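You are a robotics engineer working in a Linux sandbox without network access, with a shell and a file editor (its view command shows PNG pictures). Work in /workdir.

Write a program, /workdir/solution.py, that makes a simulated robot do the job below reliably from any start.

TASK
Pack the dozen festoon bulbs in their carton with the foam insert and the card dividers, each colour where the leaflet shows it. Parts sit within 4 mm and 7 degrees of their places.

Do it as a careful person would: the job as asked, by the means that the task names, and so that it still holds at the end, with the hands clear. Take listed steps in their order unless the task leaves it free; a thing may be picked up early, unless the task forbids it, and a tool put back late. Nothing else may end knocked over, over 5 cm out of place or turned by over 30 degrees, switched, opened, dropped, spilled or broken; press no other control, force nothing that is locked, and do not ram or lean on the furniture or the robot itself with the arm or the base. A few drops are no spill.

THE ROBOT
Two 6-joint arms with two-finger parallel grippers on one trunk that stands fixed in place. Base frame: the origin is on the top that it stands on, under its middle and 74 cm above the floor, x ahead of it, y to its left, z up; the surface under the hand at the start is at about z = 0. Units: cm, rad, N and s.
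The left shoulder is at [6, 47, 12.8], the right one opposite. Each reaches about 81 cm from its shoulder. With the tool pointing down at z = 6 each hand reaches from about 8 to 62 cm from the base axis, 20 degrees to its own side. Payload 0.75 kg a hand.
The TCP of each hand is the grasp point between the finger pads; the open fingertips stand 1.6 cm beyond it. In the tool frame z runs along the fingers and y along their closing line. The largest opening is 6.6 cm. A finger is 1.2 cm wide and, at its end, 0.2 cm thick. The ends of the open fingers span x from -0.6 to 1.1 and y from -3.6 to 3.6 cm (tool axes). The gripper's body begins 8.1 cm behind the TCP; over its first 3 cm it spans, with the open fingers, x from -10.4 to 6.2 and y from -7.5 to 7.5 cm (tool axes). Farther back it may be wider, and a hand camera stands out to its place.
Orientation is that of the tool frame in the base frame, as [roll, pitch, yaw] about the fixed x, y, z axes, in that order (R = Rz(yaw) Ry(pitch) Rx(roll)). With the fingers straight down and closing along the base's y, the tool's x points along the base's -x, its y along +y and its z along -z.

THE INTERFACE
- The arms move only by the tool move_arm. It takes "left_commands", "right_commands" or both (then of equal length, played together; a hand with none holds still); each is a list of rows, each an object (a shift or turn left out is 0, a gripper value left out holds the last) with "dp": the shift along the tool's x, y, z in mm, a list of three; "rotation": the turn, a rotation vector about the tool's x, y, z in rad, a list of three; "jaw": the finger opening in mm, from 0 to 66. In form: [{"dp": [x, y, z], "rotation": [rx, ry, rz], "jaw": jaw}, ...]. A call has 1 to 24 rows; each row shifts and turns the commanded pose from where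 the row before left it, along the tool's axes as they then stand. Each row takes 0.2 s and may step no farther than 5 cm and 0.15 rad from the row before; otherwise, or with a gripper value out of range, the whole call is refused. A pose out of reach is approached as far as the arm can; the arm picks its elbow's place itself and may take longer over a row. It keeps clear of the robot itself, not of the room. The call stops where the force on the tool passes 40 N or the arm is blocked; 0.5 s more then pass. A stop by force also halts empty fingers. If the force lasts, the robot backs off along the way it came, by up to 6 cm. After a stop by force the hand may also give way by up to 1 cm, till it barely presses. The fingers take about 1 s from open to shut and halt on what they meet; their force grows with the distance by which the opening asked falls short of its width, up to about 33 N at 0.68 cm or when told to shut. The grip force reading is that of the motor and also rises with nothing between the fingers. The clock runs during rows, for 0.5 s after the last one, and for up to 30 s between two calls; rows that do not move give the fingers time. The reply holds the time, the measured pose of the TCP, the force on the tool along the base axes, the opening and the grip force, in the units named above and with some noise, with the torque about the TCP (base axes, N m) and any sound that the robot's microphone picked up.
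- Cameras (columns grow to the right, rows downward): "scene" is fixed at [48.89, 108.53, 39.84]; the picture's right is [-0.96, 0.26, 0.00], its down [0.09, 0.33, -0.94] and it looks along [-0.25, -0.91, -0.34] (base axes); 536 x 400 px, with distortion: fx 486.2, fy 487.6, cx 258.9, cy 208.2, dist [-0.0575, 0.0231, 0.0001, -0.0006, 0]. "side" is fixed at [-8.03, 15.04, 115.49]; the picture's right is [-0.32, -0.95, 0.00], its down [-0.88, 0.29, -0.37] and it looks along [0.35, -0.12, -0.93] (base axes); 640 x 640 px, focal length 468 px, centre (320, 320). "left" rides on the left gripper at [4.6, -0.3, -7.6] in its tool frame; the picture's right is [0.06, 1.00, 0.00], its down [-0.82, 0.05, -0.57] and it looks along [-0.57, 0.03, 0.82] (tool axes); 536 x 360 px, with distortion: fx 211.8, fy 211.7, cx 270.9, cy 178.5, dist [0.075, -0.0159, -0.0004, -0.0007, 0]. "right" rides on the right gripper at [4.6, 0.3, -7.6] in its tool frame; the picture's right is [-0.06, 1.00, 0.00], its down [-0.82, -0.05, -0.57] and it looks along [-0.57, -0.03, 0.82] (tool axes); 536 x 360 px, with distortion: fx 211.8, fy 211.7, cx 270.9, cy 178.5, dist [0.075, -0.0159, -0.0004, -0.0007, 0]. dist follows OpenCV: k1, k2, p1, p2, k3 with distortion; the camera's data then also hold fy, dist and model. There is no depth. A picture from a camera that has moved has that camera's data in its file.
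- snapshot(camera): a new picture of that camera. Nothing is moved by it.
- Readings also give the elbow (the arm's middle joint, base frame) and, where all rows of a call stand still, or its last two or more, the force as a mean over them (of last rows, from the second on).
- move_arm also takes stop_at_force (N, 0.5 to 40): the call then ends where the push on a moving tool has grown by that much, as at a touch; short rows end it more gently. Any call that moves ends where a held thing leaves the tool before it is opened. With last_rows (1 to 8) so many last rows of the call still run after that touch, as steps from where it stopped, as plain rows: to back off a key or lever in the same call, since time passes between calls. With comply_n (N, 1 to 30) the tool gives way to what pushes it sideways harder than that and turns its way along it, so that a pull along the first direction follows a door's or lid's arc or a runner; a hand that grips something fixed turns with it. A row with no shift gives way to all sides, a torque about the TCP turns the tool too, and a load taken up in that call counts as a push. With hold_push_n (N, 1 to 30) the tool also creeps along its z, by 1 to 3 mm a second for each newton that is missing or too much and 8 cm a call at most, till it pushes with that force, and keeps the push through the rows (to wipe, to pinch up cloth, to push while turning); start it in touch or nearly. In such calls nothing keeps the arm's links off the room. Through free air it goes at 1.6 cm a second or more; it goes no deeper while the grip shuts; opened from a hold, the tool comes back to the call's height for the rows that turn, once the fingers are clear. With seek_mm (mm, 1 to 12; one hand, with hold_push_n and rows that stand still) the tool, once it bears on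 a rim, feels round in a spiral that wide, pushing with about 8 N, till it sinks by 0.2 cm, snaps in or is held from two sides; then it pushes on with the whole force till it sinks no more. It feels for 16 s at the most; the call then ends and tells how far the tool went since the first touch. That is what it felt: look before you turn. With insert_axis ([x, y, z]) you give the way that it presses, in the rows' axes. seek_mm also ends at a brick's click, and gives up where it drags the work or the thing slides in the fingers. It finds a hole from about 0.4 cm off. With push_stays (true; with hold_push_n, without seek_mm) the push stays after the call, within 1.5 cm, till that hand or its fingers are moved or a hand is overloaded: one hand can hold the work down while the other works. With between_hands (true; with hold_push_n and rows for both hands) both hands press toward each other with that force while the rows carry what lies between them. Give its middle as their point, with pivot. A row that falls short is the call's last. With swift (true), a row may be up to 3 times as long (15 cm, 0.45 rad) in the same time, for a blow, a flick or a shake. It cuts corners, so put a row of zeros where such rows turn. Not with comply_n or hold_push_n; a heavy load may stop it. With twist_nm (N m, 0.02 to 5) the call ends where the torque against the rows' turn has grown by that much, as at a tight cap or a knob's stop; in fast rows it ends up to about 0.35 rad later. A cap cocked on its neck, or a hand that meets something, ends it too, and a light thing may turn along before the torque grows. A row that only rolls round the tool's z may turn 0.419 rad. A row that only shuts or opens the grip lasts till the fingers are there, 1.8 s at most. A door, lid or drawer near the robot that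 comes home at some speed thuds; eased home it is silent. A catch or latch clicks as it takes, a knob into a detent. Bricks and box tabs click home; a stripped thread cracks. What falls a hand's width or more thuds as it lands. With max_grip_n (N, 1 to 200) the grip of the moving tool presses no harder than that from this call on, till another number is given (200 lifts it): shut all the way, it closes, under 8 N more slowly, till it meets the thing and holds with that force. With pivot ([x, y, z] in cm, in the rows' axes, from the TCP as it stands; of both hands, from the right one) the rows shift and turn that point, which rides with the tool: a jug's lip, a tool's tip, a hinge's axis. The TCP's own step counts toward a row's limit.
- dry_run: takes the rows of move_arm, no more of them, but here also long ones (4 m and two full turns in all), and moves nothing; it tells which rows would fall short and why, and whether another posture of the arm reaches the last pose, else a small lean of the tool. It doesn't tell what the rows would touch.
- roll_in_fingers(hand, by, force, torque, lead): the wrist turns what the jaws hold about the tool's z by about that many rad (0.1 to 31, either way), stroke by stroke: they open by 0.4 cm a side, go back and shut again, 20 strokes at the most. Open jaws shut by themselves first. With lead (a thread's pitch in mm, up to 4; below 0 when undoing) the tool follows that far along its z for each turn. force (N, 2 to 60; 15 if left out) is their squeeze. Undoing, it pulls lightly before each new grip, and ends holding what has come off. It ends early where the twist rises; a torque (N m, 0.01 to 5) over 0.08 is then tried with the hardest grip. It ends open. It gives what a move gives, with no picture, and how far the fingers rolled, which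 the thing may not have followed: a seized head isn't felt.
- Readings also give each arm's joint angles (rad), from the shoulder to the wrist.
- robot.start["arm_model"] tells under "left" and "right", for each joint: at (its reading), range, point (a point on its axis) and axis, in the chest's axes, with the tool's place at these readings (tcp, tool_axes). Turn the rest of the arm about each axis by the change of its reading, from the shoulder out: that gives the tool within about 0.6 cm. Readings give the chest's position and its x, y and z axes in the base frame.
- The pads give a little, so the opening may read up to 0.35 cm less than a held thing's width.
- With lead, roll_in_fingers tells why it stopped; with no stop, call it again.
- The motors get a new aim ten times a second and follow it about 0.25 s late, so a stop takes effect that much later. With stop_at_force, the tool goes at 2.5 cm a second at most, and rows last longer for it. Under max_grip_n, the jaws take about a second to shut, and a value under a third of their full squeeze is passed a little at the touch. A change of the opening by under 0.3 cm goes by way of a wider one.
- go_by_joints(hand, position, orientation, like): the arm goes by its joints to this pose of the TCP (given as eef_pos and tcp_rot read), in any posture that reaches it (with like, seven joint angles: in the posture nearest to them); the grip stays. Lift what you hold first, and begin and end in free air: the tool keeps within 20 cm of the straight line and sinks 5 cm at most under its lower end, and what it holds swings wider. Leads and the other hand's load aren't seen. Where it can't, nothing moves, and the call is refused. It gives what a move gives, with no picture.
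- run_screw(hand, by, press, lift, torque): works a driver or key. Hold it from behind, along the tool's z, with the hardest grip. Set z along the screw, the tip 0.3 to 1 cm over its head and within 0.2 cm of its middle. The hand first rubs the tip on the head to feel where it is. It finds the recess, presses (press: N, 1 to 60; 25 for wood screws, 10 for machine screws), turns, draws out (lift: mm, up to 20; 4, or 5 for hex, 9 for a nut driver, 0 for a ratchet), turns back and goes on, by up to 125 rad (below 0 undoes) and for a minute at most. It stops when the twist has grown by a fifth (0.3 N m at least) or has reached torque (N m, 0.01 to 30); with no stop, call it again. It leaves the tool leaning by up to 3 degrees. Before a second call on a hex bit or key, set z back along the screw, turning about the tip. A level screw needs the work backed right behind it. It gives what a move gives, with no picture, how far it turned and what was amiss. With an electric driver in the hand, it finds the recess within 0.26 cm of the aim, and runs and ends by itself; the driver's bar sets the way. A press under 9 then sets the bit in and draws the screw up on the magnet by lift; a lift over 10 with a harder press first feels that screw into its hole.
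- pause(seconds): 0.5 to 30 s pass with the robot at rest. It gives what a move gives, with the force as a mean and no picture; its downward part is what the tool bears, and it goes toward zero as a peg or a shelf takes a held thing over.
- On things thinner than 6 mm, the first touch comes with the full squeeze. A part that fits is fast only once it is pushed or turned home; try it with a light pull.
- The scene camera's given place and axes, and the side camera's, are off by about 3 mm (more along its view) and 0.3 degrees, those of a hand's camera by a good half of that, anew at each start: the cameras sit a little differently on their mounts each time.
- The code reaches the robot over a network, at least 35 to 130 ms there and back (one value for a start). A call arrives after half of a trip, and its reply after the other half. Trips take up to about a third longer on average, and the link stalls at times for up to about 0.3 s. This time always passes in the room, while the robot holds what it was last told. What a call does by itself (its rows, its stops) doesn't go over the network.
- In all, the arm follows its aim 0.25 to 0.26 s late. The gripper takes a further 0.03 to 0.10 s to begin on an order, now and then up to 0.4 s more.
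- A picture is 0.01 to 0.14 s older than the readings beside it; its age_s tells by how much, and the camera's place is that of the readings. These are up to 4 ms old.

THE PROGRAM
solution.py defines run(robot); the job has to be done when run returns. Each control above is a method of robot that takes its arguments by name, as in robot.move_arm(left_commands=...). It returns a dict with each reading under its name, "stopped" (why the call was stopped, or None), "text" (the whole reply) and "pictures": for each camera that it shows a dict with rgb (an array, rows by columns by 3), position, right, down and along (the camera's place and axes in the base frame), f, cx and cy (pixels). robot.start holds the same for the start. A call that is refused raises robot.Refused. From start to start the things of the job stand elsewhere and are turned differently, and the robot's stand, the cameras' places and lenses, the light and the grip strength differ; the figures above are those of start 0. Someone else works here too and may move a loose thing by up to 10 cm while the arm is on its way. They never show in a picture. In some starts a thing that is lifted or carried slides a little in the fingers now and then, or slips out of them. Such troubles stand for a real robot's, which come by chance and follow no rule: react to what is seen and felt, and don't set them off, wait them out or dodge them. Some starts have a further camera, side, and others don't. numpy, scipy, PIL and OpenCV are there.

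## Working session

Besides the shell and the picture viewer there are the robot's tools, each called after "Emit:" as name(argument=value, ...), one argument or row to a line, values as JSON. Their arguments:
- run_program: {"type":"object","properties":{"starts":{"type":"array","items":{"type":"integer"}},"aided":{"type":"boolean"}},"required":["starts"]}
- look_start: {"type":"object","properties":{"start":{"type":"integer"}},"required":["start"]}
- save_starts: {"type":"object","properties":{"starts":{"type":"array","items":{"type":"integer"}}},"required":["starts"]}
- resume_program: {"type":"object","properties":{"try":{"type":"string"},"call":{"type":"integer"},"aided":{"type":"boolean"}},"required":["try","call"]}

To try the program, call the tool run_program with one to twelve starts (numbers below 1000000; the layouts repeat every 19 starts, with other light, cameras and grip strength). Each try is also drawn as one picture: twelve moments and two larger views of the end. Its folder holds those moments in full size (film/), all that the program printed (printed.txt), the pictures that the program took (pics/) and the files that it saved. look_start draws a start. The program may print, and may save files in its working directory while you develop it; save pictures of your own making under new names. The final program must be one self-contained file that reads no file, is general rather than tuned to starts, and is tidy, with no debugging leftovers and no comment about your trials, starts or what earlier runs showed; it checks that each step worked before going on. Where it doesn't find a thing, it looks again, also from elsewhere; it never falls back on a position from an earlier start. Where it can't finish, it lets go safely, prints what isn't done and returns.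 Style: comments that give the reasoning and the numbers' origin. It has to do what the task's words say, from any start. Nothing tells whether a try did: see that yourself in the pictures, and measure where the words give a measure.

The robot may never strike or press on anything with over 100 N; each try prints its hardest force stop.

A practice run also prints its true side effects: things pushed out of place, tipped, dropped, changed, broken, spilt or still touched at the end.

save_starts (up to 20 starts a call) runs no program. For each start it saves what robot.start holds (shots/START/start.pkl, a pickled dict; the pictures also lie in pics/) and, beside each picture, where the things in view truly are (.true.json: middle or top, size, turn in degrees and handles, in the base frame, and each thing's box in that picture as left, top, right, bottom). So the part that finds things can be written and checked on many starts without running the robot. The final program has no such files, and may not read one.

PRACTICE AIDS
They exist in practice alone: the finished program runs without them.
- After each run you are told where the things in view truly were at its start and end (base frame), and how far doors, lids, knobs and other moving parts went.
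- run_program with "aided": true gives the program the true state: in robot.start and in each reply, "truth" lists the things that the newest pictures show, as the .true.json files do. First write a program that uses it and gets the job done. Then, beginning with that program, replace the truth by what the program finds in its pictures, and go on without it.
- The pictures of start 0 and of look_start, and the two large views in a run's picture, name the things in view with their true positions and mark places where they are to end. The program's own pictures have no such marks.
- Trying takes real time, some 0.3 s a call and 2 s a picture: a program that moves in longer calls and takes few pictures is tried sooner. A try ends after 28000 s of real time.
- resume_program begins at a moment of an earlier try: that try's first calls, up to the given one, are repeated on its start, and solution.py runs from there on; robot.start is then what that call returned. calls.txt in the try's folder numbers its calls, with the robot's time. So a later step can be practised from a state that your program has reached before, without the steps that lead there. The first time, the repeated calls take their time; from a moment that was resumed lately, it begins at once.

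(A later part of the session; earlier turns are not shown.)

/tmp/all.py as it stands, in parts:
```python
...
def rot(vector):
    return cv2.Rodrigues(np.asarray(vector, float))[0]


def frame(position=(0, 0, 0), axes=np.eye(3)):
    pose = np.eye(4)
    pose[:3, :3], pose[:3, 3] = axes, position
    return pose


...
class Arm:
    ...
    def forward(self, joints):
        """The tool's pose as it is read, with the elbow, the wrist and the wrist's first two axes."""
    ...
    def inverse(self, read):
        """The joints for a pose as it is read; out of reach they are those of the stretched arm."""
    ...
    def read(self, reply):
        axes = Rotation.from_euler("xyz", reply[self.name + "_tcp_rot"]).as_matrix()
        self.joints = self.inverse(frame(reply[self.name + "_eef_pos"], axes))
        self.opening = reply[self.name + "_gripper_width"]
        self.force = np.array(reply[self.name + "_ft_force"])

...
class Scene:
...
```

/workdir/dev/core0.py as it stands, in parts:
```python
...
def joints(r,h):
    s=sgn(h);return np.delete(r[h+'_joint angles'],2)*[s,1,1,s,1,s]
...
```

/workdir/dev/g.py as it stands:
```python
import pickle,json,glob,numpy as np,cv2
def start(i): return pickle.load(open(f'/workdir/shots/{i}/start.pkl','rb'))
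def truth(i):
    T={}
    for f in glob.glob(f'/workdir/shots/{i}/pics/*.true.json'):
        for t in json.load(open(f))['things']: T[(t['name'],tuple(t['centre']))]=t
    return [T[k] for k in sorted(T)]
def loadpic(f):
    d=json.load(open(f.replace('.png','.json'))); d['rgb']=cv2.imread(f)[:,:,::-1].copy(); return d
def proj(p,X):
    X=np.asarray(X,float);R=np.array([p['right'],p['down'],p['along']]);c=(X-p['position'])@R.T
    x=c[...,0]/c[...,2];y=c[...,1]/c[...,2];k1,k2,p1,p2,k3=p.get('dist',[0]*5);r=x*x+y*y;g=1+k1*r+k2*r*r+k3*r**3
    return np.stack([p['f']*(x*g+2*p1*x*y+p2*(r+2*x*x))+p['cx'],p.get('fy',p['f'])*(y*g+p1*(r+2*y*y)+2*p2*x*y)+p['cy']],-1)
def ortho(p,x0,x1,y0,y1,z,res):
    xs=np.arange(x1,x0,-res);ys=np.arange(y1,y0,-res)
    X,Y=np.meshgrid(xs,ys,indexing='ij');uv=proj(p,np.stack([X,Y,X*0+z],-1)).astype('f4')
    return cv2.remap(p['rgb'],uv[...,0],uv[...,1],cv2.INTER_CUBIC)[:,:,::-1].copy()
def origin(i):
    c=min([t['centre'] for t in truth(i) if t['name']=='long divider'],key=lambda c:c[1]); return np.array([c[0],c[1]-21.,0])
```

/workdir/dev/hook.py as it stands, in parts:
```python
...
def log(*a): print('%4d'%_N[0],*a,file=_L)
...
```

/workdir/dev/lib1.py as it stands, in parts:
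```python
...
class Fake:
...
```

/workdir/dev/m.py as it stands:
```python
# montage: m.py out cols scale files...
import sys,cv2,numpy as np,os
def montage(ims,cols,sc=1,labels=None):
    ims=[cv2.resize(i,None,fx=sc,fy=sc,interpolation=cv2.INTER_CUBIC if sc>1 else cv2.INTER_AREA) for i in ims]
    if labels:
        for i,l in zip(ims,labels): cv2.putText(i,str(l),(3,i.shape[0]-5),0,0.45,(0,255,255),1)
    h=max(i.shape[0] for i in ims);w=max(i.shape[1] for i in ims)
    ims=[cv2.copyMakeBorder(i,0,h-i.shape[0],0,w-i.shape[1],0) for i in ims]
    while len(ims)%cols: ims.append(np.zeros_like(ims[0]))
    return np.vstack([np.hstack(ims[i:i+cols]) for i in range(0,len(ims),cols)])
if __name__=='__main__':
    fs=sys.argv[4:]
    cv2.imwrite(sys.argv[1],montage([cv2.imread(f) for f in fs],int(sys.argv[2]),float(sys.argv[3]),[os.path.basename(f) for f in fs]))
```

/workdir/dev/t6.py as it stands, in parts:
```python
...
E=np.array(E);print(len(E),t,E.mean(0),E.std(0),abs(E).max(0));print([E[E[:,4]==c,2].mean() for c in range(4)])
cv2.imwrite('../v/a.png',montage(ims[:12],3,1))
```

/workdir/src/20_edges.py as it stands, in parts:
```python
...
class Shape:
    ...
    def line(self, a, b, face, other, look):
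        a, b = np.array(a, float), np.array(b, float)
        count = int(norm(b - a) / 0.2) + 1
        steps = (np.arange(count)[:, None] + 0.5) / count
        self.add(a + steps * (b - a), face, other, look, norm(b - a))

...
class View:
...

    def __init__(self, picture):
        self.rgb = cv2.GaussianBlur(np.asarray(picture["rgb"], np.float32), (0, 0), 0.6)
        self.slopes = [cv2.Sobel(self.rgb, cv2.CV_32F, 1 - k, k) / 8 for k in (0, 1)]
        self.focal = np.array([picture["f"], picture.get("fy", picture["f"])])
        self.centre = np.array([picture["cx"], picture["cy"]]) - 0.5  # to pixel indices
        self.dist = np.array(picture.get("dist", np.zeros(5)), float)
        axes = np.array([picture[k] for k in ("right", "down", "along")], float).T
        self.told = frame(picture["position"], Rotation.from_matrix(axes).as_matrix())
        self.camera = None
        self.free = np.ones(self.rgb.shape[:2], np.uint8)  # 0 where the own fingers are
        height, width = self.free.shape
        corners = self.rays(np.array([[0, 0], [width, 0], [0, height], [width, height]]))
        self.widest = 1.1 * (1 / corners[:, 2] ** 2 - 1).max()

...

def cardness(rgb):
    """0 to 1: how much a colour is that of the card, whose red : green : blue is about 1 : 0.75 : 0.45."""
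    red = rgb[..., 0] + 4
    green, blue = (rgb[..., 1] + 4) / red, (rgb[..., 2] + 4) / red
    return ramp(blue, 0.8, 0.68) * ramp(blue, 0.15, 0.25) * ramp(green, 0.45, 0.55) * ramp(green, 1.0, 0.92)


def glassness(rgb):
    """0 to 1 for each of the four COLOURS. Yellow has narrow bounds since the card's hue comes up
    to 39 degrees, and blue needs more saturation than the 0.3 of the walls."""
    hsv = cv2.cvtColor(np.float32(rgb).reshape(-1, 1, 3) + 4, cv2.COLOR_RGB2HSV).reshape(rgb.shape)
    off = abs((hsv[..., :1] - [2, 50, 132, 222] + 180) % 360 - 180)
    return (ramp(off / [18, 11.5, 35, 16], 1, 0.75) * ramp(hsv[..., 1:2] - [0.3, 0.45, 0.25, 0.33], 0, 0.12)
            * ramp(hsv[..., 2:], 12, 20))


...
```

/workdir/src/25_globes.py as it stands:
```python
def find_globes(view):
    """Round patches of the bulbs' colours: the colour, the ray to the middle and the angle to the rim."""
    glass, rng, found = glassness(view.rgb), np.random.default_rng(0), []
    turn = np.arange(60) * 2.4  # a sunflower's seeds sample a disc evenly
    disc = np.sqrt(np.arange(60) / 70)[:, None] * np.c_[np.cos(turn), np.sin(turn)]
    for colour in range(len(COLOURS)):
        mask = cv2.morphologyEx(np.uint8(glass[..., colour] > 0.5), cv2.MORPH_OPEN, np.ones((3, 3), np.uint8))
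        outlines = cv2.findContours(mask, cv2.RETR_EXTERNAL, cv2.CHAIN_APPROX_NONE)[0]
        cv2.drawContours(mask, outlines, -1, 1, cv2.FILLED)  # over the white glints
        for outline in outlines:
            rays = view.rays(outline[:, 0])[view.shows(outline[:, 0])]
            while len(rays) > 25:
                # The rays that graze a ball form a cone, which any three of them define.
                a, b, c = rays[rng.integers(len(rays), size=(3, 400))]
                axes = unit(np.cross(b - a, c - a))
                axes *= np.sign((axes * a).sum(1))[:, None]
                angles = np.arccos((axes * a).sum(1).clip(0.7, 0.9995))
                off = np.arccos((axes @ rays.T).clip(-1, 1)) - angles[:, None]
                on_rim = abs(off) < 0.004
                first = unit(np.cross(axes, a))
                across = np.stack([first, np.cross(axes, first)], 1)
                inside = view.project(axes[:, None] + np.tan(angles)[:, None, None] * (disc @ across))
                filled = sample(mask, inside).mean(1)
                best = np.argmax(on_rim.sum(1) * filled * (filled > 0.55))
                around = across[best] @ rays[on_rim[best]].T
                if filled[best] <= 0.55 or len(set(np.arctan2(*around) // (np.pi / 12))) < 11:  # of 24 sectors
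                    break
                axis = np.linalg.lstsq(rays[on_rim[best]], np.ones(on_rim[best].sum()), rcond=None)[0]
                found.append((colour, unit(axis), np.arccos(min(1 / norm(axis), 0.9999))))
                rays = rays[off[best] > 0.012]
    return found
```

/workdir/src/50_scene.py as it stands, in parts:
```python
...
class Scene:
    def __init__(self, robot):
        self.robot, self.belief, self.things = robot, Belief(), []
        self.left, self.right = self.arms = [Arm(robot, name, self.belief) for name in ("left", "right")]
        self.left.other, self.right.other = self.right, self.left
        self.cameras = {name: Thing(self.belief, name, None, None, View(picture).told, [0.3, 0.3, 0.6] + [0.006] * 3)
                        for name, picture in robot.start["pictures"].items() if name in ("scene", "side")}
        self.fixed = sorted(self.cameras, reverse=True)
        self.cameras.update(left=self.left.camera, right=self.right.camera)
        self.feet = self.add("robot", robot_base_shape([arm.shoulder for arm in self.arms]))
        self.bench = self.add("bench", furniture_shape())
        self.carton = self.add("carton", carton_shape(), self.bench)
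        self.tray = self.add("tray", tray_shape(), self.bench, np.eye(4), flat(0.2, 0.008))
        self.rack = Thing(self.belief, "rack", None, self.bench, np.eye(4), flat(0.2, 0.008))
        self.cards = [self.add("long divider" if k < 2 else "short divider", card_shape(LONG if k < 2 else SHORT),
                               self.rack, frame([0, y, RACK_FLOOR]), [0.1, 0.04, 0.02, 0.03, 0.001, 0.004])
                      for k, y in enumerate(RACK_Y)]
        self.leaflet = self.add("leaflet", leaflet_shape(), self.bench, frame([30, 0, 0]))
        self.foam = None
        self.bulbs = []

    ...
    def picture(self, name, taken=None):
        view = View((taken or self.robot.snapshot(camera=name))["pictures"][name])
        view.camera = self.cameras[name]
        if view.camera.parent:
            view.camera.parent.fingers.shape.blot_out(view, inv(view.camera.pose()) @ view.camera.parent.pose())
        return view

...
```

View /workdir/v/a.png

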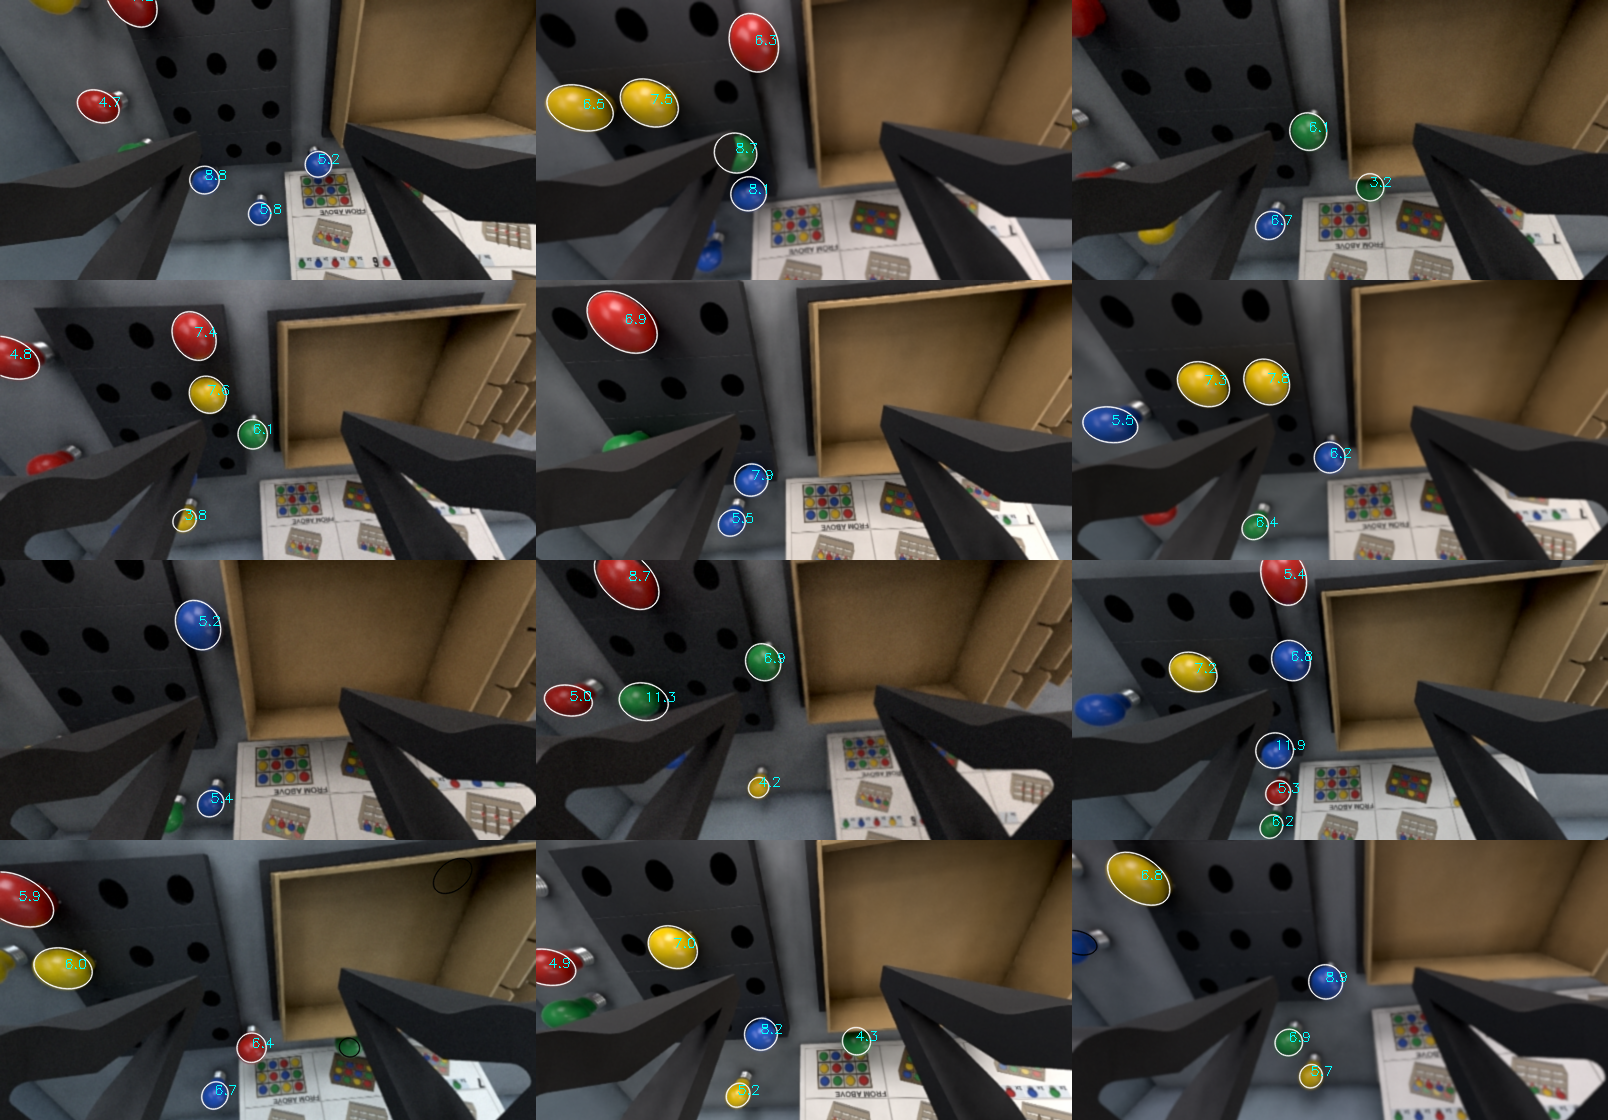

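```bash
cd /workdir; python3 - <<'E'
p='src/25_globes.py';s=open(p).read()
s=s.replace('''        mask = cv2.morphologyEx(np.uint8(glass[..., colour] > 0.5), cv2.MORPH_OPEN, np.ones((3, 3), np.uint8))
''','''        # Blur carries a hue out over a dark ground: the rim is where the colour has half its strength.
        strength = np.ptp(view.rgb, axis=2) * (glass[..., colour] > 0.5)
        mask = np.uint8(strength > 0.45 * cv2.dilate(strength, np.ones((5, 5))))
        mask = cv2.morphologyEx(mask, cv2.MORPH_OPEN, np.ones((3, 3), np.uint8))
''').replace("on_rim = abs(off) < 0.004","on_rim = abs(off) < 0.003 + 0.006 * angles[:, None]")
open(p,'w').write(s)
p='src/20_edges.py';s=open(p).read()
s=s.replace('''    def __init__(self, picture):
        self.rgb = cv2.GaussianBlur(np.asarray(picture["rgb"], np.float32), (0, 0), 0.6)''','''    def __init__(self, picture, cast=1):
        self.rgb = cv2.GaussianBlur(np.float32(picture["rgb"] / cast), (0, 0), 0.6)''')
s=s.replace('''def cardness(''','''def colour_cast(rgb):
    """A camera's cast, from the brightest of its greys: paper, foam or table."""
    pixels = rgb.reshape(-1, 3).astype(float)
    greys = pixels[(np.ptp(pixels, axis=1) <= 0.25 * pixels.max(1)) & (pixels.max(1) < 250)]
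    white = greys[greys.min(1) >= np.percentile(greys.min(1), 92)].mean(0)
    return np.clip(white / white.mean(), 0.88, 1.12)


def cardness(''')
open(p,'w').write(s)
p='src/50_scene.py';s=open(p).read()
s=s.replace('''["pictures"][name])
        view.camera''','''["pictures"][name], self.casts[name])
        view.camera''').replace('''        self.fixed = sorted''','''        self.casts = {name: colour_cast(picture["rgb"]) for name, picture in robot.start["pictures"].items()}
        self.fixed = sorted''')
open(p,'w').write(s)
E
cd dev; OMP_NUM_THREADS=1 python3 t6.py 0 19; cat > t1.py <<'E'
from lib1 import *
H=np.zeros((100,360))
for i in range(38):
    for c in('left','right'):
        im=start(i)['pictures'][c]['rgb'];im=im/colour_cast(im);h=cv2.cvtColor(cv2.GaussianBlur(im.astype('f4'),(0,0),.6)+4,cv2.COLOR_RGB2HSV)
        m=h[...,2]>25
        H+=np.histogram2d(h[...,1][m],(h[...,0][m]+40)%360,bins=(100,360),range=((0,1),(0,360)))[0]
im=cv2.applyColorMap((np.log1p(H[:,20:120])/np.log(2e4)*255).clip(0,255).astype('u1'),cv2.COLORMAP_JET)
im=cv2.resize(im,None,fx=6,fy=3,interpolation=0)
for a in range(0,100,10): cv2.line(im,(a*6,0),(a*6,600),(255,255,255),1);cv2.putText(im,str(a-20),(a*6+2,295),0,.4,(255,255,255))
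cv2.imwrite('../v/a.png',im)
E
python3 t1.py
```

```text
60 0.10264968872070312 [ 0.363 -0.273 -0.564 37.008  1.2  ] [0.807 0.488 0.707 7.489 1.061] [ 2.528  1.241  2.429 53.643  3.   ]
[np.float64(-0.531462859428137), np.float64(-0.7513729848769038), np.float64(-0.6146420184721099), np.float64(-0.18681711423929323)]
```

View /workdir/v/a.png

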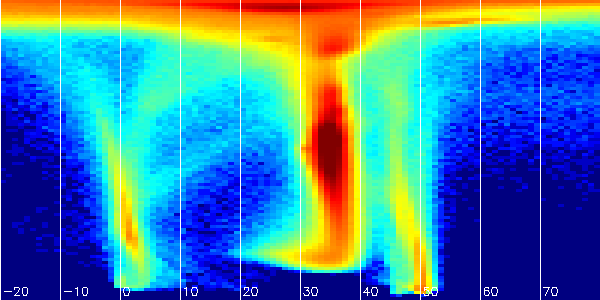

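```bash
cd /workdir; sed -i 's/\[2, 50, 132, 222\]/[2, 52, 132, 222]/' src/20_edges.py; sed -i 's|found.append((colour, unit(axis), np.arccos(min(1 / norm(axis), 0.9999))))|found.append((colour, unit(axis), np.arccos(min(1 / norm(axis), 0.9999)) + 0.0015))  # to the pixels'"'"' rim|' src/25_globes.py; cd dev; cat > t7.py <<'E'
from lib1 import *
rec=pickle.load(open('../runs/010_start0/rec.pkl','rb'));S=Scene(Fake(0));a=S.left
C=a.forward(a.joints)[0];pa=a.joints;pq=a.joints
np.set_printoptions(precision=1,suppress=True,linewidth=170,formatter={'float':lambda x:'%6.1f'%x})
for n,(nm,k,r) in enumerate(rec,1):
    if 'left_commands' not in k: continue
    for row in k['left_commands']: C=C@frame(np.array(row.get('dp',[0,0,0]))/10,rot(row.get('rotation',[0,0,0])))
    aim=a.inverse(C);a.read(r)
    if 82<n<93 or 193<n<212 or 260<n<271: print(n,len(k['left_commands']),'daim',(aim-pa)[[0,1,2,4]]*1e3,'dq',(a.joints-pq)[[0,1,2,4]]*1e3,'e',(aim-a.joints)*1e3,'dz %.2f'%(C[2,3]-a.forward(a.joints)[0][2,3]))
    pa=aim;pq=a.joints
E
python3 t7.py
```

```text
83 1 daim [ -11.7  -25.7   37.0  -50.0] dq [  -3.8    0.4   36.1  -47.8] e [  -4.6  -13.5    5.3    7.3   -6.7   -3.7] dz 0.49
84 1 daim [  -2.3   -4.2    0.2   -0.7] dq [  -3.8    1.0    0.1   -0.3] e [  -3.1  -18.8    5.4    3.2   -7.2    3.6] dz 0.76
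85 1 daim [   0.3   -4.9    0.2   -0.5] dq [  -2.0   -1.2    1.1   -1.2] e [  -0.8  -22.5    4.5   -3.9   -6.5    5.3] dz 1.00
86 1 daim [   6.1   -4.1   -0.6    0.3] dq [   4.6   -0.3    0.8   -0.8] e [   0.8  -26.3    3.1    2.9   -5.4   -1.5] dz 1.21
87 1 daim [  -5.9   -3.9  -11.1    6.8] dq [  -0.2   -0.4   -7.2    7.7] e [  -4.9  -29.8   -0.8    5.6   -6.3   -7.8] dz 1.51
90 1 daim [  -4.0   23.9   39.3  -43.6] dq [  -4.1   -1.0   36.3  -46.7] e [  -4.8   -4.9    2.2    3.4   -3.2   -4.3] dz 0.17
91 1 daim [  -0.3    2.3  -13.7   11.0] dq [  -0.5   -1.0   -0.5    8.3] e [  -4.6   -1.6  -11.0   -0.3   -0.6    1.1] dz 0.45
92 1 daim [   0.1    3.0   -3.3   -6.8] dq [  -0.5    0.8   -7.7   -2.1] e [  -4.0    0.6   -6.5   -1.0   -5.3    1.2] dz 0.22
194 1 daim [  -6.7  -22.8   31.9  -33.7] dq [  -4.8    2.1   24.0  -28.5] e [  -0.4  -14.9   10.4   -0.7  -10.0   -5.4] dz 0.51
197 1 daim [   4.8   -8.1   52.0  -47.5] dq [   1.0   -0.2   53.3  -48.8] e [   3.4  -22.7    9.2    2.9   -8.7   -1.9] dz 1.00
198 1 daim [   0.0   -7.0    1.6   -0.7] dq [  -0.6    1.3    2.3   -1.0] e [   4.1  -31.1    8.5    1.7   -8.4    8.7] dz 1.48
199 1 daim [   0.5   -7.9   -0.2    0.2] dq [   1.0   -0.2   -0.7    0.5] e [   3.5  -38.8    9.0    1.5   -8.7    0.8] dz 1.90
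202 1 daim [  -5.6   -5.4   29.5  -31.6] dq [  -0.1   -7.4   24.3  -25.9] e [  -2.0  -36.8   14.2    3.2  -14.4   -3.4] dz 1.64
205 1 daim [  -4.5   -0.9   46.2  -47.4] dq [  -2.3   -5.1   49.8  -51.5] e [  -4.2  -32.6   10.6    6.1  -10.3   -5.1] dz 1.53
206 1 daim [  -1.9   22.3  -10.7    7.2] dq [  -4.2    0.4    2.9   -2.8] e [  -1.9  -10.7   -3.0    0.9   -0.4   -2.9] dz 0.70
209 2 daim [  -1.5    8.9   47.1  -49.4] dq [  -0.7   -0.5   40.7  -45.2] e [  -2.6   -1.4    3.4    1.5   -4.6   -4.2] dz -0.01
210 1 daim [  -0.2    6.9  -12.9    8.0] dq [  -0.3   -0.9    1.5   -1.7] e [  -2.6    6.4  -11.0    2.6    5.2   -6.6] dz 0.00
211 1 daim [  -0.0    7.6   -4.0    3.3] dq [  -0.5    1.0   -1.9    2.7] e [  -2.1   13.0  -13.1   -1.7    5.7    1.4] dz -0.33
263 1 daim [   1.1    6.6   27.5  -38.2] dq [   3.0    6.9   21.3  -33.6] e [   3.4   11.0   10.3    0.4  -12.1   -0.2] dz -0.85
264 1 daim [  -5.9   -0.5    3.7   -2.7] dq [   0.1    1.5    9.2  -12.2] e [  -2.6    9.1    4.8    1.0   -2.6    0.7] dz -0.60
265 1 daim [  -1.5  -21.5  -12.7   11.9] dq [  -3.0    0.7   -3.9   13.3] e [  -1.1  -13.2   -4.0   -1.2   -4.1   -0.1] dz 0.79
268 1 daim [   5.8   32.9   38.5  -52.1] dq [   5.0    2.0   30.0  -49.6] e [  -0.3   17.7    4.5    2.0   -6.6   -8.1] dz -1.01
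269 1 daim [  -7.0    6.7   -0.5    7.2] dq [  -3.8   12.0    1.3    4.9] e [  -3.5   12.4    2.7    4.2   -4.2   -2.4] dz -0.68
270 1 daim [   0.0  -21.7  -11.4   -8.2] dq [  -0.6    0.5   -0.1   -6.4] e [  -2.9   -9.8   -8.6    3.7   -6.1    6.5] dz 0.79
```

```bash
cd /workdir/dev; cat > t7.py <<'E'
from lib1 import *
D=[]
for f in sys.argv[1:]:
  rec=pickle.load(open(f'../runs/{f}/rec.pkl','rb'));S=Scene(Fake(int(f.split('start')[1])))
  for a in S.arms:
    C=a.forward(a.joints)[0];pq=a.joints;h=a.name+'_commands'
    for n,(nm,k,r) in enumerate(rec,1):
        if h not in k: continue
        A=[a.inverse(C)]
        for row in k[h]:
            C=C@frame(np.array(row.get('dp',[0,0,0]))/10,rot(row.get('rotation',[0,0,0])))
            if 'rotation' in row: A.append(a.inverse(C))
        a.read(r);T,el,wr,fo=a.forward(a.joints);out=rot(Z*a.joints[0])[:,0]
        if r['stopped']: C=T
        elif len(A)>1 and a.force[2]<7:
            d=A[-1]-A[max(len(A)-3,0)];dq=a.joints-pq
            D.append(np.r_[np.sign(d)*((abs(d)>.008)&(dq*np.sign(d)>.008)),(A[-1]-a.joints)*1e3,(wr-a.shoulder)@out/40,(wr-el)@out/30,a.name=='left',len(A),int(f.split('start')[1])])
        pq=a.joints
D=np.array(D);ims=[]
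for j in range(6):
    im=np.full((400,300,3),255,'u1');L=D[:,12 if j!=2 else 13]
    for e in range(-40,41,10): cv2.line(im,(0,200-5*e),(300,200-5*e),(200,200,200) if e else (0,0,0))
    for d,l in zip(D,L):
        if d[j]: cv2.circle(im,(int(l*190),int(200-5*d[6+j])),2+(d[15]>3)*2,(0,0,255) if d[j]>0 else (255,0,0),-1 if d[14] else 1)
    cv2.line(im,(0,0),(0,400),(0,0,0));ims.append(im)
    print(j,[(s,w,np.median(D[(D[:,j]==w)&(D[:,16]==s),6+j]).round(1),D[(D[:,j]==w)&(D[:,16]==s),6+j].std().round(1)) for s in set(D[:,16]) for w in(-1,1)].__repr__().replace('np.float64',''))
cv2.imwrite('../v/a.png',montage(ims,6))
E
python3 t7.py 010_start0
```

```text
0 [((0.0), -1, (-2.1), (4.1)), ((0.0), 1, (-3.6), (0.8))]
1 [((0.0), -1, (-14.1), (6.6)), ((0.0), 1, (14.5), (5.3))]
2 [((0.0), -1, (-9.4), (4.1)), ((0.0), 1, (7.6), (4.6))]
3 [((0.0), -1, (-3.6), (2.3)), ((0.0), 1, (7.3), (7.8))]
4 [((0.0), -1, (-7.9), (4.1)), ((0.0), 1, (2.3), (3.7))]
5 [((0.0), -1, (-5.7), (7.2)), ((0.0), 1, (3.0), (5.9))]
```

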